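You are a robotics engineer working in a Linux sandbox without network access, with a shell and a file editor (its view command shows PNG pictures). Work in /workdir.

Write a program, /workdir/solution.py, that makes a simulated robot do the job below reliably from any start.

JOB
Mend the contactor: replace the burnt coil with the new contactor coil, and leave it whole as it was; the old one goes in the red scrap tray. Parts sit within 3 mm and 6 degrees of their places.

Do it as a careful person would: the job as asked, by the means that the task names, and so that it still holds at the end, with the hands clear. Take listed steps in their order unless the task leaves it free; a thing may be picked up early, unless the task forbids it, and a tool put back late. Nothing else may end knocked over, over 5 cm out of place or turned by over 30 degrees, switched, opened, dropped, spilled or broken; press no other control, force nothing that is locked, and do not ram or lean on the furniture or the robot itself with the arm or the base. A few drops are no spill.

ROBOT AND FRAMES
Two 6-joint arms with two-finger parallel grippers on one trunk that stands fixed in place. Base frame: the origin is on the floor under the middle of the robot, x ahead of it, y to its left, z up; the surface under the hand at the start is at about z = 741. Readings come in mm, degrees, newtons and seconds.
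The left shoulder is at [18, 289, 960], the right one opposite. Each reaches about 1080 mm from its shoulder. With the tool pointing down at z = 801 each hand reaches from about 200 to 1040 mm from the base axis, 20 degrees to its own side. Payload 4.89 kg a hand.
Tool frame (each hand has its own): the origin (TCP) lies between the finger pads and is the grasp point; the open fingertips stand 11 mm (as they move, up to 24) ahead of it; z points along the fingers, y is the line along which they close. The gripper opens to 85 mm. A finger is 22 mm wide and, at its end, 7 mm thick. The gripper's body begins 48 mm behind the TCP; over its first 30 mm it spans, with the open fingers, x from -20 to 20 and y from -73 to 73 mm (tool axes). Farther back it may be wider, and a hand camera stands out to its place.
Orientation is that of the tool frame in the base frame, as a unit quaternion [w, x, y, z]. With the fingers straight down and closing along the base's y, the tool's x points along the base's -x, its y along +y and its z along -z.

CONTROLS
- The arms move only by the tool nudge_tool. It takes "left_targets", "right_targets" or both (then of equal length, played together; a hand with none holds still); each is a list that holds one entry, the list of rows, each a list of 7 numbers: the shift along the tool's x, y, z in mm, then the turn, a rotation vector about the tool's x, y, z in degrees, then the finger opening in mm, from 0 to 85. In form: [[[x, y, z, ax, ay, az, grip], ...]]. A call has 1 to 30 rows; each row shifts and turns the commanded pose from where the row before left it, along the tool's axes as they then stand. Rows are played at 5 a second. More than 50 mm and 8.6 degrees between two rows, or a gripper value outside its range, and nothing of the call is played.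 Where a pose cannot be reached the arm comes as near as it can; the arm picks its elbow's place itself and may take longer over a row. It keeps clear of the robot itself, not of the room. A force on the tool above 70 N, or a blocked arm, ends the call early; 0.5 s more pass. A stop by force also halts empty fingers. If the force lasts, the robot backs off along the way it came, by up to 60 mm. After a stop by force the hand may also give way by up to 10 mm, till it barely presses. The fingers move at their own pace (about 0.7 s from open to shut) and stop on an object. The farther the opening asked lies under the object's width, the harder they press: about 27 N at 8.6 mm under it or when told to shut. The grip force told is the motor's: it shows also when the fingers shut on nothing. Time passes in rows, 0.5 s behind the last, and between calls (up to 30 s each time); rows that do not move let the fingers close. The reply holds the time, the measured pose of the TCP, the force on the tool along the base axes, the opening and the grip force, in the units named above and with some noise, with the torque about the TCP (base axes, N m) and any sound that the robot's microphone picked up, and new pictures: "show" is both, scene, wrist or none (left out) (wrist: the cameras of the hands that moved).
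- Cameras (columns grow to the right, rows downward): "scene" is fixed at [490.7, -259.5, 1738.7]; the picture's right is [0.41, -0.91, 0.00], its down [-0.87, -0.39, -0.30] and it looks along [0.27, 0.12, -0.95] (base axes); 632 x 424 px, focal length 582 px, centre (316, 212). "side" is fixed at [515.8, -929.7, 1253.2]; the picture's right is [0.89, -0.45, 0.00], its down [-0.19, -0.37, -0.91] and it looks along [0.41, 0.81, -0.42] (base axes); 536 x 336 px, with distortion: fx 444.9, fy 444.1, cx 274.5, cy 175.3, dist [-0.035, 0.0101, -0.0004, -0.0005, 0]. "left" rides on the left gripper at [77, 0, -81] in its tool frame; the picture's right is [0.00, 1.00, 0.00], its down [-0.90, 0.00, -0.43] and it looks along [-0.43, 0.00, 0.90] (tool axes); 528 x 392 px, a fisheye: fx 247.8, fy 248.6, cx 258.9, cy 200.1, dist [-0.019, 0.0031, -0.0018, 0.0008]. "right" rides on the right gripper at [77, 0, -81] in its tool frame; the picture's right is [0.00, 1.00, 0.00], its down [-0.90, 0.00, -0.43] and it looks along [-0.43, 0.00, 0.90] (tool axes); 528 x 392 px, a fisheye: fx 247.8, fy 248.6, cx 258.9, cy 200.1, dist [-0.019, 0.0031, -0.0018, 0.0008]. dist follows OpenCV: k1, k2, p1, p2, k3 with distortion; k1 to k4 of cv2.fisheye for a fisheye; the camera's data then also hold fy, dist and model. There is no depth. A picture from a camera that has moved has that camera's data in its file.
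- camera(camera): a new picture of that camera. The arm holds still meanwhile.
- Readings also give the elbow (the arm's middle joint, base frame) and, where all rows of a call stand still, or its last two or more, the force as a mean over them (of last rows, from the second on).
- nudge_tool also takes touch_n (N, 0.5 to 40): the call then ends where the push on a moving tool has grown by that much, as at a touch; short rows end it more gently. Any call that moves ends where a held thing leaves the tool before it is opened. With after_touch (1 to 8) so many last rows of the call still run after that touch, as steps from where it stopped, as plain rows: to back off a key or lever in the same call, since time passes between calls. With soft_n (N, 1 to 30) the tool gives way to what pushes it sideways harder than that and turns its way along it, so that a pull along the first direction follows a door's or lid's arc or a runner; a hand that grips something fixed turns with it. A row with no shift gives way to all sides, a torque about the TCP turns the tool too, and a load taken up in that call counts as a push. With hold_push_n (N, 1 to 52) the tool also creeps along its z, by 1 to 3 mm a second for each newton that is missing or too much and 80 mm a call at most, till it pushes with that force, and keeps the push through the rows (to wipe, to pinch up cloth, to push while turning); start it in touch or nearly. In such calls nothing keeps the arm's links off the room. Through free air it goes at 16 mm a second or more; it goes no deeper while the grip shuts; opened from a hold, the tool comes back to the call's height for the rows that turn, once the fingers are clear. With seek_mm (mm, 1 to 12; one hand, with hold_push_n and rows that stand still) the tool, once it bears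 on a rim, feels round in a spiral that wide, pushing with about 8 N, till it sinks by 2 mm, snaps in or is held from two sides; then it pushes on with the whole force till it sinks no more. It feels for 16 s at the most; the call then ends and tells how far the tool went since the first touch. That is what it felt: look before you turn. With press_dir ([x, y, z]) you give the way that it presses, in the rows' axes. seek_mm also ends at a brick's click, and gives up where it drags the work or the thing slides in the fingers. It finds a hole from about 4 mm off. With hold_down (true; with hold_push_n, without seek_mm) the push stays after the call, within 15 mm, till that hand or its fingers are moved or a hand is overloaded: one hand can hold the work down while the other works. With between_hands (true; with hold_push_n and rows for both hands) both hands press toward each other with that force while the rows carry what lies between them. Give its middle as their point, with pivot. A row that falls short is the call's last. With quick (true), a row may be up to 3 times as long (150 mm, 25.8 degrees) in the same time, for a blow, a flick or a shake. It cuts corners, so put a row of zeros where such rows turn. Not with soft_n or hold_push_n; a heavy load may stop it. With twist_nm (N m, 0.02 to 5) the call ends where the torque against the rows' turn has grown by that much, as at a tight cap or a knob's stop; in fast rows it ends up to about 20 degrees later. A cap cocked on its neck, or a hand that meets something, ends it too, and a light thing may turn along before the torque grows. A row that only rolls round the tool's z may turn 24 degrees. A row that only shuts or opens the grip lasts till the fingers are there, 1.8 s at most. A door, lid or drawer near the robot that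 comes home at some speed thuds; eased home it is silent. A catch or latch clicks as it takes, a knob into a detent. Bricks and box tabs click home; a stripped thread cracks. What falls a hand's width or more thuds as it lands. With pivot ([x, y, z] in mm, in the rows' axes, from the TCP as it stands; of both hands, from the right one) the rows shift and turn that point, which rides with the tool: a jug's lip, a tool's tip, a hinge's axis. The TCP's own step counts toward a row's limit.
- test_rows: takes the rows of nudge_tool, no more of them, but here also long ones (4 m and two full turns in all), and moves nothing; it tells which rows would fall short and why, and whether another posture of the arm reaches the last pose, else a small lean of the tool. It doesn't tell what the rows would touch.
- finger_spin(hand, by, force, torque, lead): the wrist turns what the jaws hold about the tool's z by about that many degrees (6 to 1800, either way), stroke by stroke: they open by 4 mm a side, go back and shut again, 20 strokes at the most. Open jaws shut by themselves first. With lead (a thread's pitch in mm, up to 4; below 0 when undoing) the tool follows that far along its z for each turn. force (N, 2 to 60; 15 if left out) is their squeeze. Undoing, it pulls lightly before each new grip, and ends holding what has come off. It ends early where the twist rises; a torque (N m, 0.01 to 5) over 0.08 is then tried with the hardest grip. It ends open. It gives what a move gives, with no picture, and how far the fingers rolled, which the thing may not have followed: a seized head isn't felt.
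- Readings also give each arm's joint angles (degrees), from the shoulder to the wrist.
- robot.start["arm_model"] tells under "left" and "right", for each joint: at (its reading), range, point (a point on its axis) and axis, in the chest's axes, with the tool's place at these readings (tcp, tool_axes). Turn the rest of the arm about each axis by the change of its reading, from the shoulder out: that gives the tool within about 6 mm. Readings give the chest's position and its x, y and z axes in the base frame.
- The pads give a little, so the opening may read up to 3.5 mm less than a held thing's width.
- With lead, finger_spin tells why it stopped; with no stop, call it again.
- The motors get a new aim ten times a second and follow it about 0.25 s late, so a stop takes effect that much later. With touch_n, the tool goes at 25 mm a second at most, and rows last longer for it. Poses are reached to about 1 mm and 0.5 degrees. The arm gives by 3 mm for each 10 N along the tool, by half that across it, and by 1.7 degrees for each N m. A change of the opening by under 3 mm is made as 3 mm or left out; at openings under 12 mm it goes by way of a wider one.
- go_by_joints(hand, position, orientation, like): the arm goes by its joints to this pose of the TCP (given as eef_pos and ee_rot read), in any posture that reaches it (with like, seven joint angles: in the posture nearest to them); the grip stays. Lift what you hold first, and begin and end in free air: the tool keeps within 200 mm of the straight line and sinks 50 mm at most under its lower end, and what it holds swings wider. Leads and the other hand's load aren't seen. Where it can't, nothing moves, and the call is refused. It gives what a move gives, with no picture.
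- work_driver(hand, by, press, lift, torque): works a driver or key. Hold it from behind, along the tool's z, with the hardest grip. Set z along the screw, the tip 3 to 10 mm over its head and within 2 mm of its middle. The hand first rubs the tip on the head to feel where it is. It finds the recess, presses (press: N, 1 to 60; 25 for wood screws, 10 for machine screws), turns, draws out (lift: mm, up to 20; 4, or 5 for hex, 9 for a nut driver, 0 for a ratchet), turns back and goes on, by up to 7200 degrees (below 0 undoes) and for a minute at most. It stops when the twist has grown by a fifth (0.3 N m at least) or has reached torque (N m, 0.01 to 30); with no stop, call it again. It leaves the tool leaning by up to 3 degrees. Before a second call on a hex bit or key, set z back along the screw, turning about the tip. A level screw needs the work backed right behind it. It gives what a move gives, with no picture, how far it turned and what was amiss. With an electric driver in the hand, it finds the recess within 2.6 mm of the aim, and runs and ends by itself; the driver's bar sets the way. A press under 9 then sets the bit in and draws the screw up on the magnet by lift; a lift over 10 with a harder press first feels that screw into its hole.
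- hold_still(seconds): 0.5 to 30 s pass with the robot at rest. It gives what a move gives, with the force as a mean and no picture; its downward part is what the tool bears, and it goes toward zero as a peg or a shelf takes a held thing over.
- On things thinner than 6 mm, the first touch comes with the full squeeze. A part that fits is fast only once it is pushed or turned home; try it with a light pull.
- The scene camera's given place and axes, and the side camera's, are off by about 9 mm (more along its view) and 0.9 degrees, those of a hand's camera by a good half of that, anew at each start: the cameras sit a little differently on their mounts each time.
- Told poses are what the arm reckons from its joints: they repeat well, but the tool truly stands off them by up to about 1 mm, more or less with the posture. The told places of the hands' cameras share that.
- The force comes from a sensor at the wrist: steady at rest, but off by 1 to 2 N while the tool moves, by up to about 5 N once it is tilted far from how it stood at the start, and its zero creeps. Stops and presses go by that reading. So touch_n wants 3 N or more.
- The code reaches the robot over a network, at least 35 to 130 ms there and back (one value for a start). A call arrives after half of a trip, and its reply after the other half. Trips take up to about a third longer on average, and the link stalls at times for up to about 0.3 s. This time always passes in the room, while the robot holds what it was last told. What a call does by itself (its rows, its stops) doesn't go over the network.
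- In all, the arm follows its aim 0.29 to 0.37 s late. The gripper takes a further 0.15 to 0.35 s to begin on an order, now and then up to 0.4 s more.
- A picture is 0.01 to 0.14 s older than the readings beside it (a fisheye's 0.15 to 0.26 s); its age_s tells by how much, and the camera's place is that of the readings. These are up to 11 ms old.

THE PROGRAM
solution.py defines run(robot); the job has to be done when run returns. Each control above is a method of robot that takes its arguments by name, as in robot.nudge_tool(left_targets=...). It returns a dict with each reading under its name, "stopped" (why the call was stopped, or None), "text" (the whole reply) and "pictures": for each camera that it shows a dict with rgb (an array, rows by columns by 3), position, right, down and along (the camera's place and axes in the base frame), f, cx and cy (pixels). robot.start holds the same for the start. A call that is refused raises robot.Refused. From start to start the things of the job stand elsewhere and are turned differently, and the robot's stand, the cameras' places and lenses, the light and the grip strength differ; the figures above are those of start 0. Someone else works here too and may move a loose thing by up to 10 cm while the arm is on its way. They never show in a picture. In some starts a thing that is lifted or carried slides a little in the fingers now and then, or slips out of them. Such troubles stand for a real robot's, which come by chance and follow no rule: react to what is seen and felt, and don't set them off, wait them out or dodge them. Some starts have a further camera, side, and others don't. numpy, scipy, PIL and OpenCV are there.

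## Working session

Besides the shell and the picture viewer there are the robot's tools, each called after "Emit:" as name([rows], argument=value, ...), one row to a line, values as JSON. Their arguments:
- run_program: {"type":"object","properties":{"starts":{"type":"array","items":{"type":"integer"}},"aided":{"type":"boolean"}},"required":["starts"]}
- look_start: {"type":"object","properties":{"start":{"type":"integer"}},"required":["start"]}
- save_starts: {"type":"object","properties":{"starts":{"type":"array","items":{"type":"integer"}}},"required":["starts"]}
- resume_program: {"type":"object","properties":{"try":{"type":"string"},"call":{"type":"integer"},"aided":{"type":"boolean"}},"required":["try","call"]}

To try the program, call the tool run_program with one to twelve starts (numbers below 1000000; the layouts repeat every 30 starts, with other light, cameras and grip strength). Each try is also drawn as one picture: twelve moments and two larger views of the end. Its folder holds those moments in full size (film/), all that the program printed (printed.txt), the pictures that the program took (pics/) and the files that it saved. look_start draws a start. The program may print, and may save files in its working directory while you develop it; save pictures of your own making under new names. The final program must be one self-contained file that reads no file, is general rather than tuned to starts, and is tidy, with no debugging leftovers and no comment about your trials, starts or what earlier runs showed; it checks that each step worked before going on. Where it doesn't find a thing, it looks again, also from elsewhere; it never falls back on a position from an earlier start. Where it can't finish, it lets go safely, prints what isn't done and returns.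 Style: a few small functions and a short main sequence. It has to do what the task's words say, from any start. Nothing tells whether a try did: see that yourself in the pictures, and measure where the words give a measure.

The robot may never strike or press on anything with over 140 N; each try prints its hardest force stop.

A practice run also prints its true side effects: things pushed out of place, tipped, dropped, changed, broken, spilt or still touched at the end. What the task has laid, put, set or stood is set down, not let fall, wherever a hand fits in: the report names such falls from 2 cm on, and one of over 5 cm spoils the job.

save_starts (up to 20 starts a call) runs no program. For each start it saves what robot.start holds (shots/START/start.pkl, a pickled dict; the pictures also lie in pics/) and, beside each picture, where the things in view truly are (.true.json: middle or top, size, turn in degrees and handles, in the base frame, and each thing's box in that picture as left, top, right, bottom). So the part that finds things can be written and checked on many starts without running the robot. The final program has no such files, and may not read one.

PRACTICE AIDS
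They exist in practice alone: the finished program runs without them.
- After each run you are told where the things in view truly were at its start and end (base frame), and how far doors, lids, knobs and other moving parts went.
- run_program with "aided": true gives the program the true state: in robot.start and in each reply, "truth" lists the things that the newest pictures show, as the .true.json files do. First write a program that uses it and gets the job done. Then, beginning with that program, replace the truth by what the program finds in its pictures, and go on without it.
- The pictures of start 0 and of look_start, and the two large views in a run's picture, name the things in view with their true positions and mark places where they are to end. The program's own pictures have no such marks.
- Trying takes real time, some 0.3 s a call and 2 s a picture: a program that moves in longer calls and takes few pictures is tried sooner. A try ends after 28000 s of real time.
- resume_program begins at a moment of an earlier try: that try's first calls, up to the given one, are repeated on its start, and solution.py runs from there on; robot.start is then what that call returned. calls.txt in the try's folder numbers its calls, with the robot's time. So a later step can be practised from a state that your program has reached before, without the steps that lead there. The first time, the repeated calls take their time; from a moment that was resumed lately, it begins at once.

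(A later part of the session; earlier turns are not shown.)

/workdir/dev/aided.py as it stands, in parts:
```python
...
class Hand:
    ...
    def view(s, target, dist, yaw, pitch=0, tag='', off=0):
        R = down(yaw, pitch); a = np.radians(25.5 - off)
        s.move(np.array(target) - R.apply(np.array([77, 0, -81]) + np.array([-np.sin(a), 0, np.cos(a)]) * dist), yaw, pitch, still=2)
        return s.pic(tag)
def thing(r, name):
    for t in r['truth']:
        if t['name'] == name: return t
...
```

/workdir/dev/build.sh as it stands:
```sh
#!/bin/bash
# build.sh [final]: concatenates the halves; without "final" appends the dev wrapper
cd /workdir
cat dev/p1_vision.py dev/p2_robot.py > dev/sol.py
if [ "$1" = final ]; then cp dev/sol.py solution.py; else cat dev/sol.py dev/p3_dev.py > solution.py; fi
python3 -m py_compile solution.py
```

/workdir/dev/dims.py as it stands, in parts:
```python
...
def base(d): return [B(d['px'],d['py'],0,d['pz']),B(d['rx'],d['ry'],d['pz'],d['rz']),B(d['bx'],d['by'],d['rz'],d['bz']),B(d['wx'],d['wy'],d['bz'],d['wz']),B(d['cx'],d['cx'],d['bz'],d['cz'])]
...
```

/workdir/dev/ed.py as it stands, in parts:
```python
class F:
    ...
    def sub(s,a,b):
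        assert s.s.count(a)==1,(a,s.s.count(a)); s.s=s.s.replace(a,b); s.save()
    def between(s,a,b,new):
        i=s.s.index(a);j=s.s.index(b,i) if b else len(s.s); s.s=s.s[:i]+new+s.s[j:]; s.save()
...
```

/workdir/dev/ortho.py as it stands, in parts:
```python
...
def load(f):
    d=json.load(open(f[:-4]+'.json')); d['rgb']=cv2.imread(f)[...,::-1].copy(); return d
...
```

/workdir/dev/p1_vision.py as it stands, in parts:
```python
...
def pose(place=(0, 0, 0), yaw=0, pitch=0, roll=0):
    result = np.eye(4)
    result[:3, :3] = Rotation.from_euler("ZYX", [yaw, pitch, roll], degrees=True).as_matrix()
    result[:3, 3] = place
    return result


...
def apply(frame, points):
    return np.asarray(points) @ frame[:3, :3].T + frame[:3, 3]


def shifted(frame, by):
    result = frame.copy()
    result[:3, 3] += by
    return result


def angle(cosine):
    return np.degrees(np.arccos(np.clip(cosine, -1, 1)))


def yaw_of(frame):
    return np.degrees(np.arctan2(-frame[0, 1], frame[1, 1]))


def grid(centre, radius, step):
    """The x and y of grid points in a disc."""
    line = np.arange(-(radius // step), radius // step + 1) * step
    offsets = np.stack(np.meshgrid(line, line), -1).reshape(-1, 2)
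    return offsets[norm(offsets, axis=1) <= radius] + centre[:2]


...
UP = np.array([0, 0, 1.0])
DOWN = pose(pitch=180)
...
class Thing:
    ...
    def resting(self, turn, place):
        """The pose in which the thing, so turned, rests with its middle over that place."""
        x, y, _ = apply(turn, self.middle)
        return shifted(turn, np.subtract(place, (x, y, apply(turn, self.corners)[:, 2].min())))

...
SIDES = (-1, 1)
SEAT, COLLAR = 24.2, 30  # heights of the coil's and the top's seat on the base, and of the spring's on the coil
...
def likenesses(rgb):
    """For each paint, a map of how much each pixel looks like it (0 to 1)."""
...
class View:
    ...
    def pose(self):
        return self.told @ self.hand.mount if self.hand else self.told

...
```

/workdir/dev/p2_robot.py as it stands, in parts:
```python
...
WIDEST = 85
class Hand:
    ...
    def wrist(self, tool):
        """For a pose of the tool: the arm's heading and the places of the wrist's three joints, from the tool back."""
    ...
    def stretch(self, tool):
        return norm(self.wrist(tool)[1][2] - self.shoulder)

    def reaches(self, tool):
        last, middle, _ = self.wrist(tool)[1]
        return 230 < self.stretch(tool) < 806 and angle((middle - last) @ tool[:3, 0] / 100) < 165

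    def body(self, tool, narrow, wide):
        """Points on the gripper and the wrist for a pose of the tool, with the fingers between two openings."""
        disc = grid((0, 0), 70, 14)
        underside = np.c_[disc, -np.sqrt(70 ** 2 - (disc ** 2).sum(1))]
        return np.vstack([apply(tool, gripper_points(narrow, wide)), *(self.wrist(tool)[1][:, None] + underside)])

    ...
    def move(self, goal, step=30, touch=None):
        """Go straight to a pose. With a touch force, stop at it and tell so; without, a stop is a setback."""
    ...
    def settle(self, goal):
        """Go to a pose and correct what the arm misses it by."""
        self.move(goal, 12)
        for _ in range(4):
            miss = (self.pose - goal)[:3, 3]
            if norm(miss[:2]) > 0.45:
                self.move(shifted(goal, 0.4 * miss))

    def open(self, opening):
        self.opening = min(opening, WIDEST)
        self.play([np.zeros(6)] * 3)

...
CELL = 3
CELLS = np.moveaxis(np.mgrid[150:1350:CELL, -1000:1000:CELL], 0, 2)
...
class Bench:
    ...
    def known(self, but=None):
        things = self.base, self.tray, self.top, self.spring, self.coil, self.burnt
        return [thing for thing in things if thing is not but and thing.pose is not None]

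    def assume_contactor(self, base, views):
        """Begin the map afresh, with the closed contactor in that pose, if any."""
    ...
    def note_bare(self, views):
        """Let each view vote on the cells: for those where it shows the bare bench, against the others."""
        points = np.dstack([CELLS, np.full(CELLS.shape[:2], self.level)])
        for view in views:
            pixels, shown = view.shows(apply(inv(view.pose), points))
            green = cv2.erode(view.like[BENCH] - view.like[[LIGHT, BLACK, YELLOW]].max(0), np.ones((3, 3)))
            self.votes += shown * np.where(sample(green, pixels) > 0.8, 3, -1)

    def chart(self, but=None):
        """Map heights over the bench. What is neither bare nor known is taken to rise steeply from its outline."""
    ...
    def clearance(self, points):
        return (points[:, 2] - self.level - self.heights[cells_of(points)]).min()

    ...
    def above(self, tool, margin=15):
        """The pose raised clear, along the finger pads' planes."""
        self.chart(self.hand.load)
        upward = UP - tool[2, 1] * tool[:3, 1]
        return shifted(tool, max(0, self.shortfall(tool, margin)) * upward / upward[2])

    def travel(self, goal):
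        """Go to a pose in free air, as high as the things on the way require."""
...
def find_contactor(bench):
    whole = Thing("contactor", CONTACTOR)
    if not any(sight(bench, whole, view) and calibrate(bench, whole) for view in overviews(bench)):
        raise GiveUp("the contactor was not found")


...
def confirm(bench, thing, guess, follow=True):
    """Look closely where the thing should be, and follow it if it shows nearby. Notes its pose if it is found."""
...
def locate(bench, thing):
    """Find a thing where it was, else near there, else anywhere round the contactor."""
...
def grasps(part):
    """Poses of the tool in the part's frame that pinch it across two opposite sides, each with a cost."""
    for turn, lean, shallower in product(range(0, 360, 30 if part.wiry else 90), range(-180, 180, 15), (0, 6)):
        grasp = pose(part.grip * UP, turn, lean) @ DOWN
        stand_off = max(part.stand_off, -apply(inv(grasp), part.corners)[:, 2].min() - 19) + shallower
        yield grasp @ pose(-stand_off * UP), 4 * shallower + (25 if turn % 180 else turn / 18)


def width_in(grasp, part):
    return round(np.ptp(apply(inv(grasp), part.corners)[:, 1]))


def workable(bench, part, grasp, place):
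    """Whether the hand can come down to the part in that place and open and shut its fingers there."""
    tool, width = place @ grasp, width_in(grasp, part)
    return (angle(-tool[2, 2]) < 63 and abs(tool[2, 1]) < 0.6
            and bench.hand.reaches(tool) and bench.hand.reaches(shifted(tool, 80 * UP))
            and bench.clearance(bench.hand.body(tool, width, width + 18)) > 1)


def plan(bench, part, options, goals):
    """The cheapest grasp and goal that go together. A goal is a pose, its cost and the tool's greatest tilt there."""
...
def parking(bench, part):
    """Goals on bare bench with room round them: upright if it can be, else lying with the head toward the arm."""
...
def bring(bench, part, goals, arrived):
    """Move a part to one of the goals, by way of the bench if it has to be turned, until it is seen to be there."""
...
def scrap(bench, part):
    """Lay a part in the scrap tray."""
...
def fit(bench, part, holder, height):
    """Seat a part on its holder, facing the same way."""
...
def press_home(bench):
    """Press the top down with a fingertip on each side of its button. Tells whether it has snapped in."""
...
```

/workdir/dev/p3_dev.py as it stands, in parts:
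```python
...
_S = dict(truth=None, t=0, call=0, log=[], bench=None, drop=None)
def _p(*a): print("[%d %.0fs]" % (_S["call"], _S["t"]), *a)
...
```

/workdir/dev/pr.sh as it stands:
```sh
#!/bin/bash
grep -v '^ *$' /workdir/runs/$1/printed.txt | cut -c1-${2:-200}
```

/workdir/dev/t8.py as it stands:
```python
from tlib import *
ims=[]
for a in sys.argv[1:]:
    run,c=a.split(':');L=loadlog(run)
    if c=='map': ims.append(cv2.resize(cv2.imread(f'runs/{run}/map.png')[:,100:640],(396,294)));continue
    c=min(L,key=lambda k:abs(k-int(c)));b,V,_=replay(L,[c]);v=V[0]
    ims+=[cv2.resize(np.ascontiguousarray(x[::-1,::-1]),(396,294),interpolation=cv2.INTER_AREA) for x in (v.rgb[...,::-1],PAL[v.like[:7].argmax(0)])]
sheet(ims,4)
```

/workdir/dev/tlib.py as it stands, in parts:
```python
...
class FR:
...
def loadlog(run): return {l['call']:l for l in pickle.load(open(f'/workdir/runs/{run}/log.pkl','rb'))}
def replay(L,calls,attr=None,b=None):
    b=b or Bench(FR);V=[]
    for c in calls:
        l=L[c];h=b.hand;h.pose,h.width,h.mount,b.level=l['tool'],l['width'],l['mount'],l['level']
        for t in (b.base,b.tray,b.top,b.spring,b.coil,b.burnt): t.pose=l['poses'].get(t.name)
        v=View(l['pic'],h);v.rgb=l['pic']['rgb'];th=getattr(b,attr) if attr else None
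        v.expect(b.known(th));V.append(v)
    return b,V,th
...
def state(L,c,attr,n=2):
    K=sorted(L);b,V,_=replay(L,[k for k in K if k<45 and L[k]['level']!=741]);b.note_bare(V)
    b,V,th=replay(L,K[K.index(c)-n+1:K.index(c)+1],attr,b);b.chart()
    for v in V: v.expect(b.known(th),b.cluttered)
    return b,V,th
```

View /workdir/dev/m1.png

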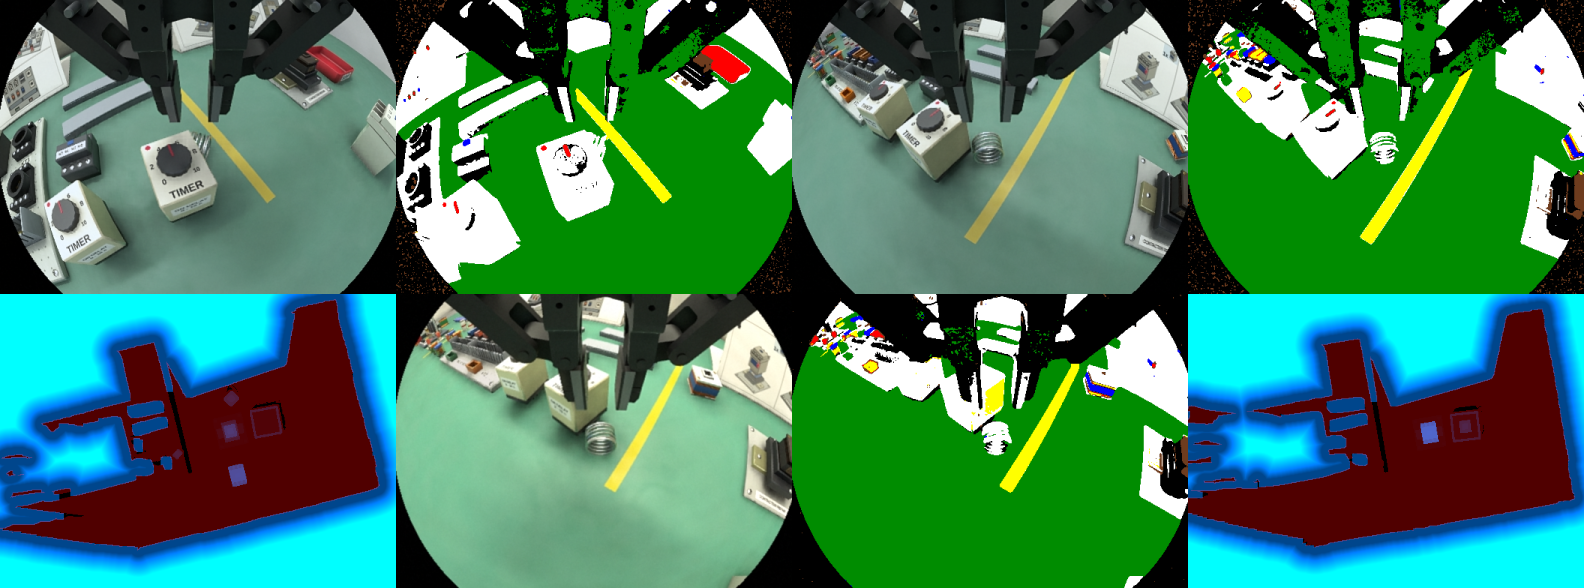

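```bash
cd /workdir/dev && cat > e20.py <<'E'
from ed import F
f=F(1)
f.sub("from scipy.spatial import cKDTree\n","")
f.sub('''def likenesses(rgb):
    """For each paint, a map of how much each pixel looks like it (0 to 1)."""''','''def likenesses(rgb, white):
    """For each paint, a map of how much each pixel looks like it (0 to 1); and the tint of white, found if need be."""''')
f.sub('''    pale = lit[(lit[:, 0] > bench[0]) & (lit[:, 1] > bench[1] + 0.15) & (np.abs(lit[:, 1:]).max(1) < 0.3)]
    zero = np.r_[bench[0], np.median(pale[:, 1:], axis=0) if len(pale) else (0, 0)]
''','''    if white is None:
        pale = lit[(lit[:, 0] > bench[0]) & (lit[:, 1] > bench[1] + 0.15) & (np.abs(lit[:, 1:]).max(1) < 0.3)]
        white = np.median(pale[:, 1:], axis=0) if len(pale) else np.zeros(2)
    zero = np.r_[bench[0], white]
''')
f.sub("wire], np.float32)\n","wire], np.float32), white\n")
f.sub("self.like = likenesses(rgb)","self.like, self.white = likenesses(rgb, hand and hand.white)")
f=F(2)
f.sub("self.load = self.hold = None","self.white = self.load = self.hold = None")
f.sub('''    bench.hand.mount, bench.level = mount, found[2, 3]
''','''    bench.hand.mount, bench.level = mount, found[2, 3]
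    bench.hand.white = np.median([view.white for view in views], axis=0)
''')
f.sub('''class Bench:
''','''def mounds(mask):
    """Heights that rise steeply from the outlines of a mask of cells."""
    return mask * np.clip(2.2 * CELL * ndimage.distance_transform_edt(mask), 70, 270)


class Bench:
''')
f.sub('''What is neither bare nor known is taken to rise steeply from its outline.''','''What is neither bare nor known is clutter; before the front edge it is floor.''')
f.between("        self.votes[ndimage.maximum_filter(heights > 0, 7)] = 100","    def cluttered",'''        self.votes[ndimage.maximum_filter(heights > 0, 5)] = 100
        covered = self.votes <= 0
        covered = ndimage.maximum_filter(covered & ndimage.maximum_filter(ndimage.minimum_filter(covered, 7), 13), 3)
        inward = CELLS @ (self.base.pose[:2, 0] if self.known() else (0, 0))
        floor = inward < inward[~covered].min(initial=inward.max())
        self.clutter = mounds(covered)
        self.heights = np.max([ndimage.maximum_filter(heights, 3), mounds(covered & ~floor), floor], axis=0)

''')
f.sub('''        for farther, share, lean in product(range(0, 201, 40), (1, 0.7), range(0, -41, -10)):
            tool = pose(point, heading, lean) @ pose(yaw=share * turn, pitch=pitch) @ DOWN
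''','''        choices = [*product(range(0, 201, 40), (1, 0.7), range(0, -41, -10)),
                   *product(range(0, 321, 40), (0.7, 0.3), range(20, -41, -10))]
        for farther, share, lean in choices:
            tool = pose(point, heading, lean) @ pose(yaw=share * turn, pitch=pitch) @ DOWN
''')
f.sub('''    if thing.pose is not None and confirm(bench, thing, thing.pose):
        return
''','''    with suppress(Setback):
        if thing.pose is not None and confirm(bench, thing, thing.pose):
            return
''')
f.sub('''    ring = apply(bench.base.pose, [(-180, 0, 0), (-80, 220, 0), (-80, -220, 0), (-300, 200, 0), (-300, -200, 0)])
    for spot in (np.r_[last[:2], bench.level], *ring):''','''    ring = [(-180, 0, 0)] + [(x, y * i, 0) for x, y in ((-80, 220), (-300, 200), (80, 280), (-120, 450)) for i in SIDES]
    for spot in (np.r_[last[:2], bench.level], *apply(bench.base.pose, ring)):''')
f.between("    for turn, lean, shallower in product(range(0, 360, 30","def width_in",'''    jaws = [(pose(part.grip * UP, turn), 25 if turn % 180 else turn / 18)
            for turn in range(0, 360, 30 if part.wiry else 90)]
    jaws += [(pose(part.middle, roll=90 * i), 50) for i in SIDES if 2 * part.middle[2] + PLAY < WIDEST]
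    for (frame, cost), lean, shallower in product(jaws, range(-180, 180, 15), (0, 6)):
        grasp = frame @ pose(pitch=lean) @ DOWN
        stand_off = max(part.stand_off, -apply(inv(grasp), part.corners)[:, 2].min() - 19) + shallower
        yield grasp @ pose(-stand_off * UP), cost + 4 * shallower


''')
f.sub("WIDEST = 85\n","WIDEST, PLAY = 85, 18  # the gripper's full opening, and how much wider than a part it opens\n")
for a in ("width, width + 18)","min(WIDEST, width + 18)","hand.open(width + 18)","hand.open(hand.width + 18)"): f.sub(a,a.replace("18","PLAY"))
f.sub("PINCHED, hand.pose)","PINCHED, pose(yaw=yaw_of(hand.pose)))")
f.sub("if part.pose[2, 3] - place[2, 3] > 2 and place","if part.pose[2, 3] - place[2, 3] > 3.2 and place")
f.sub("return norm(miss[:3]) < 3 and norm","return norm(miss[:2]) < 2.2 and abs(miss[2]) < 3 and norm")
f.between("def press_home","def close",'''def press_home(bench):
    """Press the top down with a fingertip on each side of its button. Tells whether it has snapped in."""
    hand = bench.hand
    for lean in (0, -10, -20):
        tool = bench.top.pose @ pose(2 * bench.top.middle, pitch=lean) @ DOWN
        if hand.reaches(shifted(tool, 60 * UP)):
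            break
    hand.opening = 32
    bench.travel(bench.above(tool))
    hand.settle(bench.above(tool, 4))
    hand.move(tool, 1.5, touch=40)
    hand.move(bench.above(tool), 10)
    return hand.heard.rfind("snap") > hand.heard.rfind("pop")


''')
f.sub("        if press_home(bench):","        if persist(press_home, bench):")
f.sub("lambda: find_contactor(bench)","lambda: persist(find_contactor, bench)")
f.sub('''def set_aside(''','''def persist(action, bench):
    """Do an action, up to three times if it meets with setbacks."""
    for _ in range(2):
        with suppress(Setback):
            return action(bench)
    return action(bench)


def set_aside(''')
f.sub('''    with suppress(Setback):
        if hand.load:''','''    with suppress(Setback, bench.robot.Refused):
        if hand.load:''')
f.sub('''    with suppress(Setback):
        hand.move(bench.above(hand.pose, 100))''','''    with suppress(Setback, bench.robot.Refused):
        hand.move(bench.above(hand.pose, 100))''')
f=F(3)
f.sub('DROPS = {"return spring": 3}','DROPS = {"contactor top": 1, "new coil": 1, "burnt coil": 1}')
f.sub('''        if extra: _p(''','''        if "joints allow" in r["text"] or "as much as was asked" in r["text"]: _S["short"] = _S.get("short", []) + [_S["call"]]
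        if extra: _p(''')
f.sub('''_p("end, cpu %.0f" % _tm.process_time())''','''_p("end, cpu %.0f" % _tm.process_time(), "short", _S.get("short", [])[-4:])''')
f.sub("mount=h.mount,","mount=h.mount, white=h.white,")
E
cat ed.py; python3 e20.py && ./build.sh && sed -i "s/l=L\[c\];h=b.hand;/l=L[c];h=b.hand;h.white=l.get('white');/" tlib.py && cat > t11.py <<'E'
from tlib import *
L=loadlog('013_start19');b,V,th=state(L,107,'spring')
b.hand=b.hands[1];b.note_bare(V);b.chart(); b.chart(th)
opts=[o for o in grasps(th) if workable(b,th,o[0],th.pose)];print(len(opts),[o[1] for o in opts])
g,p=plan(b,th,opts,parking(b,th));print(p, width_in(g,th))
cv2.imwrite('m1.png',np.dstack([np.clip(b.heights * 2, 0, 255), np.clip(b.heights, 0, 255), (b.votes > 0) * 80]).astype(np.uint8)[::-1, ::-1])
E
python3 t11.py
```

```text
class F:
    def __init__(s,n): s.n={1:'/workdir/dev/p1_vision.py',2:'/workdir/dev/p2_robot.py',3:'/workdir/dev/p3_dev.py'}[n]; s.s=open(s.n).read()
    def sub(s,a,b):
        assert s.s.count(a)==1,(a,s.s.count(a)); s.s=s.s.replace(a,b); s.save()
    def between(s,a,b,new):
        i=s.s.index(a);j=s.s.index(b,i) if b else len(s.s); s.s=s.s[:i]+new+s.s[j:]; s.save()
    def save(s): open(s.n,'w').write(s.s)
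12 [34.0, 50, 74, 50, 74, 74, 74, 74, 50, 74, 50, 74]Traceback (most recent call last):
  File "/workdir/dev/t11.py", line 5, in <module>
    g,p=plan(b,th,opts,parking(b,th));print(p, width_in(g,th))
        ~~~~^^^^^^^^^^^^^^^^^^^^^^^^^
  File "/workdir/dev/sol.py", line 872, in plan
    raise Setback(f"there is no way to move the {part.name}")
sol.Setback: there is no way to move the return spring
```

```bash
cd /workdir/dev && python3 - <<'E'
from ed import F
f=F(2)
f.sub("pose(2 * thing.middle, pitch=180) if away","pose(2 * thing.middle, roll=180) if away")
E
./build.sh; sed -i 's/^opts=/th.pose=th.pose@pose(yaw=180)\nopts=/' t11.py; python3 t11.py
```

```text
12 [24.0, 50, 74, 50, 74, 74, 74, 74, 50, 74, 50, 74]
[[  -0.     0.2   -1.   778.9]
 [  -0.    -1.    -0.2 -101.1]
 [  -1.     0.     0.   752.7]
 [   0.     0.     0.     1. ]] 20
```

Emit:
run_program(starts=[12,1,2,5,8,11], aided=true)

```text
start 12: the program ran to its end; ended at 645 s after 336 calls; force stops 0; side effects: none; picture: runs/014_start12/film.png
truly, at the start (base frame, mm): contactor coil middle [750.0, 18.0, 764.0], turned -44.0 degrees; contactor top middle [915.0, 160.0, 811.0], turned -57.0 degrees; scrap top [998.0, 35.0, 751.0], turned -60.0 degrees; plug-in timer middle [658.0, 419.0, 781.0], turned -50.0 degrees; plug-in timer middle [706.0, 345.0, 781.0], turned -65.0 degrees; auxiliary contact block middle [734.0, 467.0, 765.0], turned -66.0 degrees; duct cover middle [820.0, 467.0, 753.0], turned -54.0 degrees
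truly, at the end (base frame, mm): contactor coil middle [750.0, 18.0, 764.0], turned -44.0 degrees; return spring middle [876.0, 311.0, 757.0], turned -57.0 degrees; contactor top middle [716.0, 161.0, 787.0], turned -56.0 degrees; burnt coil middle [806.0, 250.0, 764.0], turned -56.0 degrees; scrap top [998.0, 35.0, 751.0], turned -60.0 degrees; plug-in timer middle [706.0, 345.0, 781.0], turned -65.0 degrees; plug-in timer middle [658.0, 419.0, 781.0], turned -50.0 degrees; duct cover middle [820.0, 467.0, 753.0], turned -54.0 degrees; auxiliary contact block middle [734.0, 467.0, 765.0], turned -66.0 degrees; duct cover middle [877.0, 504.0, 753.0], turned -59.0 degrees; red scrap tray middle [998.0, 35.0, 761.0], turned -60.0 degrees; leaflet middle [1142.0, 313.0, 880.0], turned -59.0 degrees; offcut tin middle [671.0, -648.0, 825.0], turned 131.0 degrees

start 1: the program ran to its end; ended at 533 s after 232 calls; force stops 0; side effects: none; picture: runs/014_start1/film.png
truly, at the start (base frame, mm): contactor coil middle [637.0, -233.0, 760.0], turned 167.0 degrees; contactor top middle [740.0, -329.0, 807.0], turned -79.0 degrees; scrap top [768.0, -476.0, 747.0], turned -82.0 degrees; plug-in timer middle [603.0, 9.0, 777.0], turned -72.0 degrees; plug-in timer middle [619.0, -77.0, 777.0], turned -87.0 degrees; auxiliary contact block middle [692.0, 24.0, 761.0], turned -88.0 degrees; duct cover middle [771.0, -10.0, 749.0], turned -76.0 degrees; red scrap tray middle [768.0, -476.0, 757.0], turned -82.0 degrees; duct cover middle [838.0, 3.0, 749.0], turned -81.0 degrees
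truly, at the end (base frame, mm): contactor coil middle [740.0, -329.0, 784.0], turned -79.0 degrees; contactor top middle [740.0, -329.0, 807.0], turned -79.0 degrees; burnt coil middle [767.0, -474.0, 764.0], turned -97.0 degrees; scrap top [769.0, -476.0, 747.0], turned -82.0 degrees; red scrap tray middle [769.0, -476.0, 757.0], turned -82.0 degrees; leaflet middle [977.0, -313.0, 876.0], turned -61.0 degrees; plug-in timer middle [619.0, -77.0, 777.0], turned -87.0 degrees; fuse cartridge middle [648.0, 525.0, 768.0], turned -79.0 degrees; fuse cartridge middle [656.0, 461.0, 768.0], turned -79.0 degrees; fuse cartridge middle [632.0, 587.0, 768.0], turned -79.0 degrees; duct cover middle [771.0, -10.0, 749.0], turned -76.0 degrees; duct cover middle [838.0, 3.0, 749.0], turned -81.0 degrees; plug-in timer middle [603.0, 9.0, 777.0], turned -72.0 degrees; auxiliary contact block middle [692.0, 24.0, 761.0], turned -88.0 degrees

start 2: the program ran to its end; ended at 675 s after 321 calls; force stops 0; side effects: none; picture: runs/014_start2/film.png
truly, at the start (base frame, mm): contactor coil middle [689.0, -322.0, 754.0], turned 45.0 degrees; contactor top middle [806.0, -234.0, 801.0], turned -76.0 degrees; scrap top [842.0, -380.0, 741.0], turned -79.0 degrees; plug-in timer middle [648.0, 95.0, 770.0], turned -69.0 degrees; plug-in timer middle [670.0, 10.0, 770.0], turned -84.0 degrees; auxiliary contact block middle [736.0, 115.0, 755.0], turned -85.0 degrees; duct cover middle [818.0, 86.0, 743.0], turned -73.0 degrees; duct cover middle [884.0, 103.0, 743.0], turned -78.0 degrees
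truly, at the end (base frame, mm): contactor coil middle [805.0, -234.0, 778.0], turned -76.0 degrees; contactor top middle [806.0, -234.0, 801.0], turned -76.0 degrees; burnt coil middle [843.0, -378.0, 758.0], turned -85.0 degrees; scrap top [842.0, -380.0, 741.0], turned -79.0 degrees; leaflet middle [1033.0, -238.0, 869.0], turned -64.0 degrees; red scrap tray middle [842.0, -380.0, 751.0], turned -79.0 degrees; plug-in timer middle [670.0, 10.0, 770.0], turned -84.0 degrees; duct cover middle [818.0, 86.0, 743.0], turned -73.0 degrees; fuse cartridge middle [675.0, 550.0, 762.0], turned -76.0 degrees; duct cover middle [884.0, 103.0, 743.0], turned -78.0 degrees; plug-in timer middle [648.0, 95.0, 770.0], turned -69.0 degrees; auxiliary contact block middle [736.0, 115.0, 755.0], turned -85.0 degrees; fuse cartridge middle [664.0, 613.0, 762.0], turned -76.0 degrees; fuse cartridge middle [644.0, 674.0, 762.0], turned -76.0 degrees

start 5: the program ran to its end; ended at 518 s after 238 calls; force stops 0; side effects: none; picture: runs/014_start5/film.png
truly, at the start (base frame, mm): contactor coil middle [535.0, -360.0, 759.0], turned -59.0 degrees; contactor top middle [597.0, -483.0, 806.0], turned -93.0 degrees; scrap top [588.0, -633.0, 746.0], turned -96.0 degrees; plug-in timer middle [545.0, -122.0, 775.0], turned -86.0 degrees; plug-in timer middle [540.0, -210.0, 775.0], turned -101.0 degrees; auxiliary contact block middle [635.0, -129.0, 760.0], turned -102.0 degrees; red scrap tray middle [588.0, -633.0, 756.0], turned -96.0 degrees; duct cover middle [704.0, -181.0, 748.0], turned -90.0 degrees; duct cover middle [772.0, -185.0, 748.0], turned -95.0 degrees
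truly, at the end (base frame, mm): contactor coil middle [596.0, -483.0, 783.0], turned -93.0 degrees; contactor top middle [597.0, -483.0, 806.0], turned -93.0 degrees; burnt coil middle [586.0, -632.0, 763.0], turned -96.0 degrees; scrap top [588.0, -633.0, 746.0], turned -96.0 degrees; red scrap tray middle [588.0, -633.0, 756.0], turned -96.0 degrees; leaflet middle [829.0, -564.0, 874.0], turned -112.0 degrees; plug-in timer middle [540.0, -210.0, 775.0], turned -101.0 degrees; duct cover middle [704.0, -181.0, 748.0], turned -90.0 degrees; duct cover middle [772.0, -185.0, 748.0], turned -95.0 degrees; plug-in timer middle [545.0, -122.0, 775.0], turned -86.0 degrees; auxiliary contact block middle [635.0, -129.0, 760.0], turned -102.0 degrees; fuse cartridge middle [714.0, 432.0, 767.0], turned -93.0 degrees; fuse cartridge middle [714.0, 367.0, 767.0], turned -93.0 degrees

start 8: the program ran to its end; ended at 686 s after 301 calls; force stops 0; side effects: cr scrap was pushed out of place; picture: runs/014_start8/film.png
truly, at the start (base frame, mm): contactor coil middle [835.0, -108.0, 755.0], turned 140.0 degrees; contactor top middle [875.0, -226.0, 802.0], turned -78.0 degrees; scrap top [907.0, -373.0, 742.0], turned -81.0 degrees; plug-in timer middle [729.0, 108.0, 772.0], turned -71.0 degrees; plug-in timer middle [748.0, 22.0, 772.0], turned -86.0 degrees; auxiliary contact block middle [818.0, 125.0, 756.0], turned -87.0 degrees
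truly, at the end (base frame, mm): contactor coil middle [874.0, -226.0, 779.0], turned -78.0 degrees; contactor top middle [875.0, -226.0, 802.0], turned -78.0 degrees; burnt coil middle [954.0, -371.0, 759.0], turned -97.0 degrees; scrap top [958.0, -373.0, 742.0], turned -90.0 degrees; red scrap tray middle [958.0, -373.0, 752.0], turned -90.0 degrees; leaflet middle [1139.0, -277.0, 871.0], turned -95.0 degrees; plug-in timer middle [748.0, 22.0, 772.0], turned -86.0 degrees; duct cover middle [898.0, 94.0, 744.0], turned -75.0 degrees; duct cover middle [964.0, 108.0, 744.0], turned -80.0 degrees; plug-in timer middle [729.0, 108.0, 772.0], turned -71.0 degrees; auxiliary contact block middle [818.0, 125.0, 756.0], turned -87.0 degrees

start 11: the program ran to its end; ended at 589 s after 222 calls; force stops 0; side effects: none; picture: runs/014_start11/film.png
truly, at the start (base frame, mm): contactor coil middle [551.0, -243.0, 760.0], turned -9.0 degrees; contactor top middle [701.0, -430.0, 807.0], turned -92.0 degrees; scrap top [695.0, -580.0, 747.0], turned -95.0 degrees; plug-in timer middle [643.0, -70.0, 777.0], turned -85.0 degrees; plug-in timer middle [640.0, -157.0, 777.0], turned -100.0 degrees; red scrap tray middle [695.0, -580.0, 757.0], turned -95.0 degrees; auxiliary contact block middle [733.0, -75.0, 761.0], turned -101.0 degrees
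truly, at the end (base frame, mm): contactor coil middle [459.0, -124.0, 763.0], turned -20.0 degrees; return spring middle [560.0, -519.0, 753.0], turned -92.0 degrees; contactor top middle [520.0, -409.0, 783.0], turned -92.0 degrees; burnt coil middle [695.0, -579.0, 764.0], turned -95.0 degrees; scrap top [695.0, -580.0, 747.0], turned -95.0 degrees; plug-in timer middle [640.0, -157.0, 777.0], turned -100.0 degrees; plug-in timer middle [643.0, -70.0, 777.0], turned -85.0 degrees; auxiliary contact block middle [733.0, -75.0, 761.0], turned -101.0 degrees; duct cover middle [803.0, -126.0, 749.0], turned -89.0 degrees
```

```bash
cd /workdir && N=16 python3 dev/sm.py 014_start12 014_start8 014_start11
```

```text
014_start8 OK [301 686s] end, cpu 208 short [298, 299, 300, 301] feet -0.1 -0.0 0.2 24.4 56.2 25.3 low new 0.94 tray 0.88 top 0.85 spring 0.59 burnt 0.73
    [49 128s] !! ['heard: thud'] [0.8, 0.6, 0.1]
    [49 128s] INJECT contactor top foot [-110. -13. 89.]
    [54 135s] confirm False [-0.07, 0.37, 0.37] contactor top at [ 778. -268. 881.] yaw -78 tilt 151 | err [-88.5 97.5 103.5] yaw 3.9 truetilt 180
    [73 215s] confirm True [0.56, 1.06, 1.02] contactor top at [ 866. -366. 776.] yaw -81 tilt 180 | err [-1. 0.5 -1.7] yaw 0.6 truetilt 180
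    [73 215s] plan 35 tool [ 99. -45.] [12. 45.] to [ 682.8 -277.8 776.1] tilt 90
    [99 259s] confirm True [1.08, 1.06] contactor top at [ 646. -286. 776.] yaw -167 tilt 90 | err [-0.4 -0.3 -0.9] yaw 0.2 truetilt 90
    [99 259s] plan 17 tool [-167. 30.] [ 12. -60.] to [ 694.5 -246.1 737.1] tilt 0
    [162 378s] plan 23 tool [ 12. -15.] [ 0. -15.] to [ 956.6 -371.9 741.1] tilt 0
    [173 396s] INJECT burnt coil foot [ 82. -145. 53.]
    [178 403s] confirm True [0.94, 0.94] scrap tray at [ 957. -372. 751.] yaw -180 tilt 0 | err [-1.5 0.7 -0.9] yaw -179.7 truetilt 0
    [198 466s] INJECT new coil foot [-40. 119. 5.]
    [207 492s] confirm True [1.25, 1.12, 1.11] new coil at [ 833. -107. 754.] yaw -132 tilt 0 | err [-1.4 -0.2 -0.8] yaw 0.3 truetilt 0
    [207 492s] plan 20 tool [-42. -0.] [102. -0.] to [ 874.5 -226.1 761.3] tilt 0
    Trying again: the contactor top has moved.
    [272 632s] confirm True [-0.1, 0.94, 0.93] contactor top at [ 734. -207. 776.] yaw 9 tilt 0 | err [-1.1 -0.2 -1.7] yaw -0.4 truetilt 0
    [272 632s] plan 47 tool [ 9. -0.] [12. 0.] to [ 874.5 -226.1 761.3] tilt 0
014_start11 FAIL [222 589s] end, cpu 222 short [219, 220, 221, 222] feet 0.7 0.0 4.4 low new 1.14 tray 0.87 top 0.92 spring 0.93 burnt 0.73
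    [45 130s] INJECT contactor top foot [-55. 6. 89.]
    [50 138s] confirm False [-0.19, 0.77, 0.78] contactor top at [ 812. -398. 802.] yaw -90 tilt 136 | err [ 294.7 -228.2 31.3] yaw 66.6 truetilt 90
    [63 197s] confirm True [0.97, 1.3, 1.3] contactor top at [ 517. -169. 771.] yaw 144 tilt 90 | err [ 0. 1.3 -0. ] yaw -59.0 truetilt 90
    [63 197s] plan 26 tool [112. -30.] [88. 60.] to [ 520.2 -409.4 743.1] tilt 0
    [164 407s] INJECT new coil foot [-262. 295. 64.]
    [177 455s] !! ["right hand out of reach, approached as far as the arm can: row 1 (row 1: the arm would meet the robot's body; short by 15.0 mm and 0.0 degrees)"] [-1.9, 0
    [189 493s] !! ["right hand out of reach, approached as far as the arm can: row 1 (row 1: the arm would meet the robot's body; short by 11.0 mm and 0.0 degrees)"] [-1.9, 0
    [193 501s] search False [-0.09, 0.12, 0.33] 6s new coil at [ 631. -154. 777.] yaw -71 tilt 82 | err [171.9 -30.4 14.2] yaw -141.2 truetilt 90
    [201 526s] confirm False [0.01, 0.52, 0.57] new coil at [ 817. -431. 788.] yaw -163 tilt 59 | err [ 358.5 -307.1 24.7] yaw 126.6 truetilt 90
    [201 526s] search False [] 16s new coil at [ 817. -431. 788.] yaw -163 tilt 59 | err [ 358.5 -307.1 24.7] yaw 126.6 truetilt 90
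    [215 581s] !! ["right hand out of reach, approached as far as the arm can: row 1 (row 1: the arm would meet the robot's body; short by 14.0 mm and 0.0 degrees)"] [-1.0, 1
    [216 582s] !! ["right hand out of reach, approached as far as the arm can: row 1 (row 1: the arm would meet the robot's body; short by 18.0 mm and 0.0 degrees)"] [-1.3, 1
    [217 583s] !! ["right hand out of reach, approached as far as the arm can: row 1 (row 1: the arm would meet the robot's body; short by 18.0 mm and 0.0 degrees)"] [-1.1, 0
    [218 584s] !! ["right hand out of reach, approached as far as the arm can: row 1 (row 1: the arm would meet the robot's body; short by 27.0 mm and 0.0 degrees)"] [-1.3, 0
    [219 585s] !! ["right hand out of reach, approached as far as the arm can: row 1 (row 1: the arm would meet the robot's body; short by 23.0 mm and 0.0 degrees)"] [-1.1, 0
    [220 586s] !! ["right hand out of reach, approached as far as the arm can: row 1 (row 1: the arm would meet the robot's body; short by 30.0 mm and 3.0 degrees)"] [-1.4, 0
014_start12 FAIL [336 645s] end, cpu 128 short [333, 334, 335, 336] feet 0.3 0.0 -0.1 0.3 -0.2 -0.2 -0.2 -0.1 0.0 0.1 low new 1.19 tray 0.82 top 0.94 spring 1.02 burnt 0.81
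    [37 112s] plan 28 tool [ 34. -30.] [ 34. -30.] to [715. 170.1 747.2] tilt 0
    [49 137s] INJECT contactor top foot [-200. 10. 28.]
    [58 166s] confirm True [1.07, 1.08, 1.08] contactor top at [715. 161. 786.] yaw 35 tilt 0 | err [-1. 0.1 -0.6] yaw 0.7 truetilt 0
    [62 173s] plan 23 tool [ 34. -30.] [ 34. -30.] to [875. 310.1 747.2] tilt 0
    [92 225s] plan 16 tool [ 34. -15.] [ 34. -15.] to [805. 90.1 747.2] tilt 0
    [105 247s] INJECT burnt coil foot [-110. -70. 63.]
    [111 257s] confirm True [0.87, 0.87] scrap tray at [998. 35. 761.] yaw -60 tilt 0 | err [-0.5 -0. 0.2] yaw -89.9 truetilt 0
    Stopped: the burnt coil could not be brought to its place. Not done: scrap the burnt coil, fit the new coil, put the spring and the top back.
```

```bash
cd /workdir && dev/pr.sh 014_start11 130 | sed -n '/\[1[56][0-9] /p' | head; cat > dev/t11.py <<'E'
from tlib import *
L=loadlog('014_start11');b=Bench(FR);h=b.hands[1]
for c in L:
    if 164<c<192: T=L[c]['tool'];print(c,T[:3,3],Rotation.from_matrix((T@DOWN)[:3,:3]).as_euler('ZYX',degrees=True),*h.wrist(T)[1].round())
L=loadlog('014_start12');c=[k for k in L if k>135][0];b,V,th=state(L,111,'burnt')
b.hand=h=b.hands[0];th.pose=pose((806,250,b.level),34);b.chart(th)
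floor=apply(b.tray.pose,4*UP)
for yaw in (-60,-30,0):
  for lean in (-15,-30,-45,-60):
    place=th.resting(pose(yaw=yaw),floor);g=pose(15*UP,0,lean)@DOWN@pose(-25*UP);tool=place@g
    print(yaw,lean,'%.0f %.0f %.1f'%(h.stretch(tool),h.stretch(shifted(tool,80*UP)),b.clearance(h.body(tool,40,58))),end=' | ')
E
python3 dev/t11.py;  python3 dev/t8.py 014_start11:167 014_start11:169 014_start11:map 014_start12:map
```

```text
[152 387s] label new coil 0.046
[152 387s] confirm True [-0.32, 1.15, 1.14] new coil at [ 439. -134.  760.] yaw 59 tilt 0 | err [-0.4  0.1  0.2] yaw 0.1 truetilt 
[152 387s] confirm True [] new coil at [ 439. -134.  760.] yaw 59 tilt 0 | err [-0.4  0.1  0.2] yaw 0.1 truetilt 0
[152 387s] plan 49 tool [59. -0.] [-2. -0.] to [ 700.2 -429.4  767.3] tilt 0
[161 401s] hold [1.13, 1.01] seen-kept [ 0.1  0.  -0. ] w 39.5 [ 0.2  0.  33.4]  err [ 0.4 -0.1  0.4] yaw 0.4 truetilt 0
[164 407s] INJECT new coil foot [-262.  295.   64.]
167 [ 413.9 -119.5  924.8] [-34.2  -9.9   0.1] [ 379.  -96. 1163.] [ 291. -143. 1155.] [ 228.  -25. 1155.]
169 [ 413.9 -149.4  925.2] [29.9 -9.9  0.1] [ 378. -170. 1164.] [ 285. -202. 1147.] [ 242.  -75. 1147.]
171 [415.1 -95.7 896.5] [-33.9 -10.1   0.1] [ 380.  -72. 1135.] [ 294. -124. 1127.] [ 225.   -9. 1127.]
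173 [ 414.3 -149.9  895. ] [ 29.4 -10.1   0.2] [ 378. -172. 1133.] [ 284. -203. 1116.] [ 241.  -76. 1116.]
176 [ 385.9 -159.7  829.9] [ 29.4 -45.   -3.2] [ 230. -232. 1001.] [ 162. -251.  930.] [ 125. -123.  930.]
179 [367.7 -87.8 922.4] [-33.9  -9.9  -0.2] [ 334.  -64. 1161.] [ 252. -121. 1155.] [ 175.  -12. 1155.]
181 [ 365.6 -177.   921.2] [ 29.7 -10.1  -0.1] [ 329. -198. 1159.] [ 234. -227. 1142.] [ 195.  -98. 1142.]
183 [414.6 -95.3 896.3] [-34.2  -9.8  -0.1] [ 381.  -72. 1135.] [ 295. -123. 1128.] [ 227.   -8. 1128.]
185 [ 415.1 -150.4  896. ] [ 30.1 -10.1   0.1] [ 379. -172. 1134.] [ 285. -203. 1117.] [ 243.  -76. 1117.]
188 [ 386.  -159.5  830. ] [ 29.8 -44.4  -3.5] [ 232. -231. 1003.] [ 163. -251.  933.] [ 126. -122.  933.]
191 [ 450.6 -378.   921.5] [-34.3 -10.    0.4] [ 415. -356. 1160.] [ 318. -336. 1144.] [ 345. -205. 1144.]
-60 -15 894 902 -4.9 | -60 -30 851 855 -15.1 | -60 -45 822 820 -25.6 | -60 -60 816 807 -56.4 | -30 -15 881 888 3.9 | -30 -30 828 831 11.3 | -30 -45 793 790 -15.8 | -30 -60 783 772 -79.7 | 0 -15 886 893 14.1 | 0 -30 838 841 11.3 | 0 -45 808 805 5.9 | 0 -60 801 791 -25.5 | 
```

View /workdir/dev/m1.png

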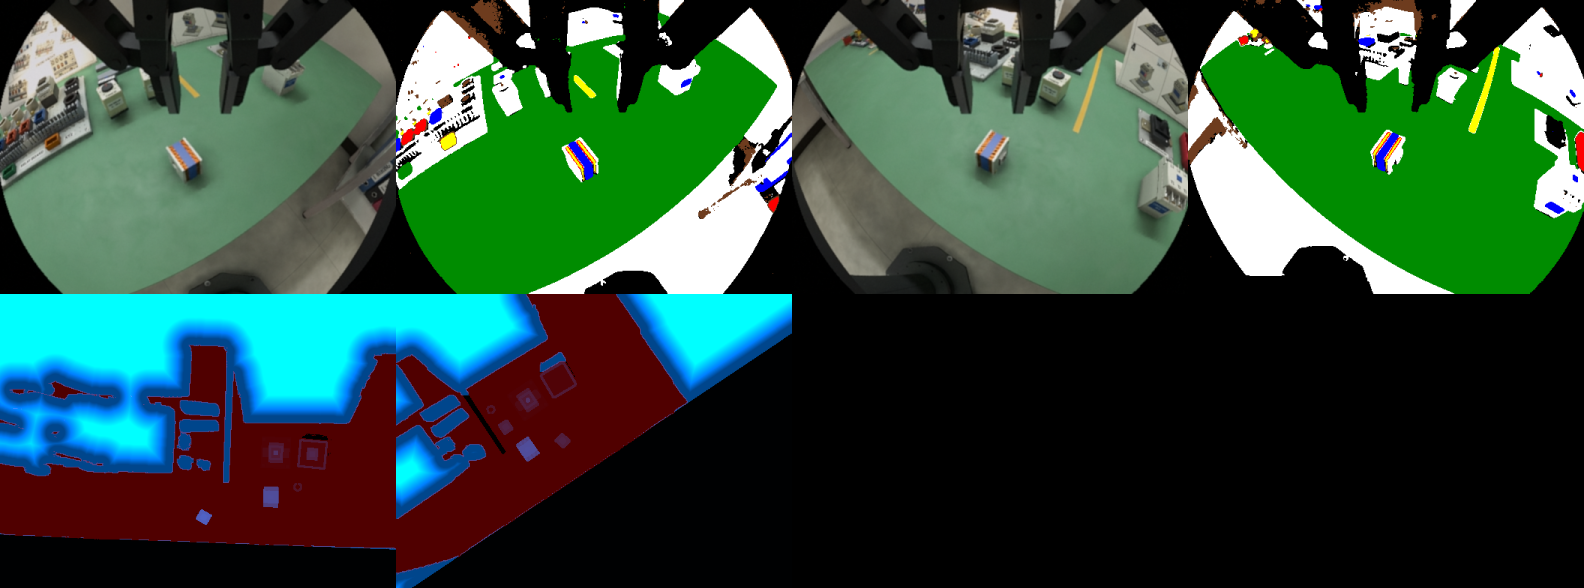

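```bash
cd /workdir/dev && python3 - <<'E'
from ed import F
f=F(2)
f.sub('''        last, middle, _ = self.wrist(tool)[1]
        return 230 < self.stretch(tool) < 806 and angle((middle - last) @ tool[:3, 0] / 100) < 165
''','''        """Whether the arm is long enough for a pose, its wrist stays clear of the trunk and can roll that far."""
        joints = self.wrist(tool)[1]
        return (230 < self.stretch(tool) < 806 and joints[:, 0].min() > 190
                and angle((joints[1] - joints[0]) @ tool[:3, 0] / 100) < 165)
''')
f.between('''def scrap(''','''def fit(''','''def scrap(bench, part):
    """Lay a part in the scrap tray."""
    def goals():
        locate(bench, bench.tray)
        return places_in(bench.tray, part)

    bring(bench, part, goals, lambda: (np.abs(apply(inv(bench.tray.pose), part.centre)) < (42, 42, 31)).all())


''')
f.sub('''    return goals


# ---------------------------------------------------------------- handling''','''    return goals


def places_in(tray, part):
    """Goals on the tray's floor, the cheaper the nearer they are to its middle."""
    return [(part.resting(pose(yaw=yaw_of(tray.pose) + turn) @ rest, apply(tray.pose, (*spot, 4))), 2 * norm(spot), 63)
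            for spot, rest, turn in product(grid((0, 0), 22, 15), part.rests, range(0, 360, 30))]


# ---------------------------------------------------------------- handling''')
f=F(3)
f.sub('''        if "joints allow" in r["text"] or "as much as was asked" in r["text"]: _S["short"] = _S.get("short", []) + [_S["call"]]
''','')
f.sub(''', "short", _S.get("short", [])[-4:])''',')')
E
./build.sh; cat > t12.py <<'E'
from tlib import *
extra=float(sys.argv[1])
for s in range(30):
    T={}
    for f in glob.glob(f'/workdir/shots/{s}/pics/*.true.json'):
        for t in json.load(open(f))['things']: T[t['name']]=t
    if 'contactor top' not in T: print(s,'hidden');continue
    t=T['contactor top'];b=Bench(FR);b.level=t['centre'][2]-63.5
    base=pose((*t['centre'][:2],b.level),t['yaw']+90);base=base@pose((extra,0,0))
    b.hand=min(b.hands,key=lambda h:norm(base[:3,3]-h.shoulder));h=b.hand
    b.assume_contactor(base,[]);b.tray.pose=base@pose((0,-150,0),-3)
    d=[norm((x.pose[:2,3]-h.shoulder[:2])) for x in (b.base,b.tray)]
    if max(d)<860: continue
    loc=apply(inv(base),np.dstack([CELLS,np.full(CELLS.shape[:2],b.level)]));b.votes[(loc[...,0]<110)&(loc[...,0]>-330)&(loc[...,1]<200)&(loc[...,1]>-400)]=9
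    out=[]
    for part,goals in((b.top,lambda:[(shifted(base,SEAT*UP),0,33)]),(b.spring,lambda:[(shifted(base,54*UP),0,33)]),(b.burnt,lambda:[(shifted(base,SEAT*UP),0,33)]),(b.burnt,lambda:places_in(b.tray,b.burnt))):
        if part.pose is None: part.pose=shifted(base,SEAT*UP)
        b.chart(part);opts=[o for o in grasps(part) if workable(b,part,o[0],part.pose)];t0=time.time()
        try:
            g,p=plan(b,part,opts,goals());out.append('%.0f/%.0f/%.0f'%(angle(-(part.pose@g)[2,2]),angle(-(p@g)[2,2]),angle(p[2,2])))
        except Setback: out.append('NONE')
        part.pose=None
    print(s,h.side,base[:2,3],np.round(d),*out,'%.1fs'%(time.time()-t0))
E
python3 t12.py 0; echo; python3 t12.py 30
```

```text
6 left [900. 149.] [ 883. 1003.] 15/15/0 15/15/0 15/15/0 45/45/0 0.2s
12 left [915. 160.] [ 894. 1013.] 30/30/0 30/30/0 15/15/0 45/45/0 0.3s

0 right [ 912.5 -242.8] [871. 879.] 15/15/0 15/15/0 15/15/0 15/15/0 0.1s
6 left [925.2 165.3] [ 902. 1020.] 30/30/0 30/30/0 15/15/0 NONE 0.3s
8 right [ 904.3 -219.8] [868. 877.] 15/15/0 15/15/0 15/15/0 15/15/0 0.1s
9 right [ 914.2 -229.3] [875. 889.] 15/15/0 15/15/0 15/15/0 15/15/0 0.1s
12 left [940.2 176.3] [ 913. 1030.] 30/30/0 30/30/0 30/30/0 45/45/90 0.1s
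```

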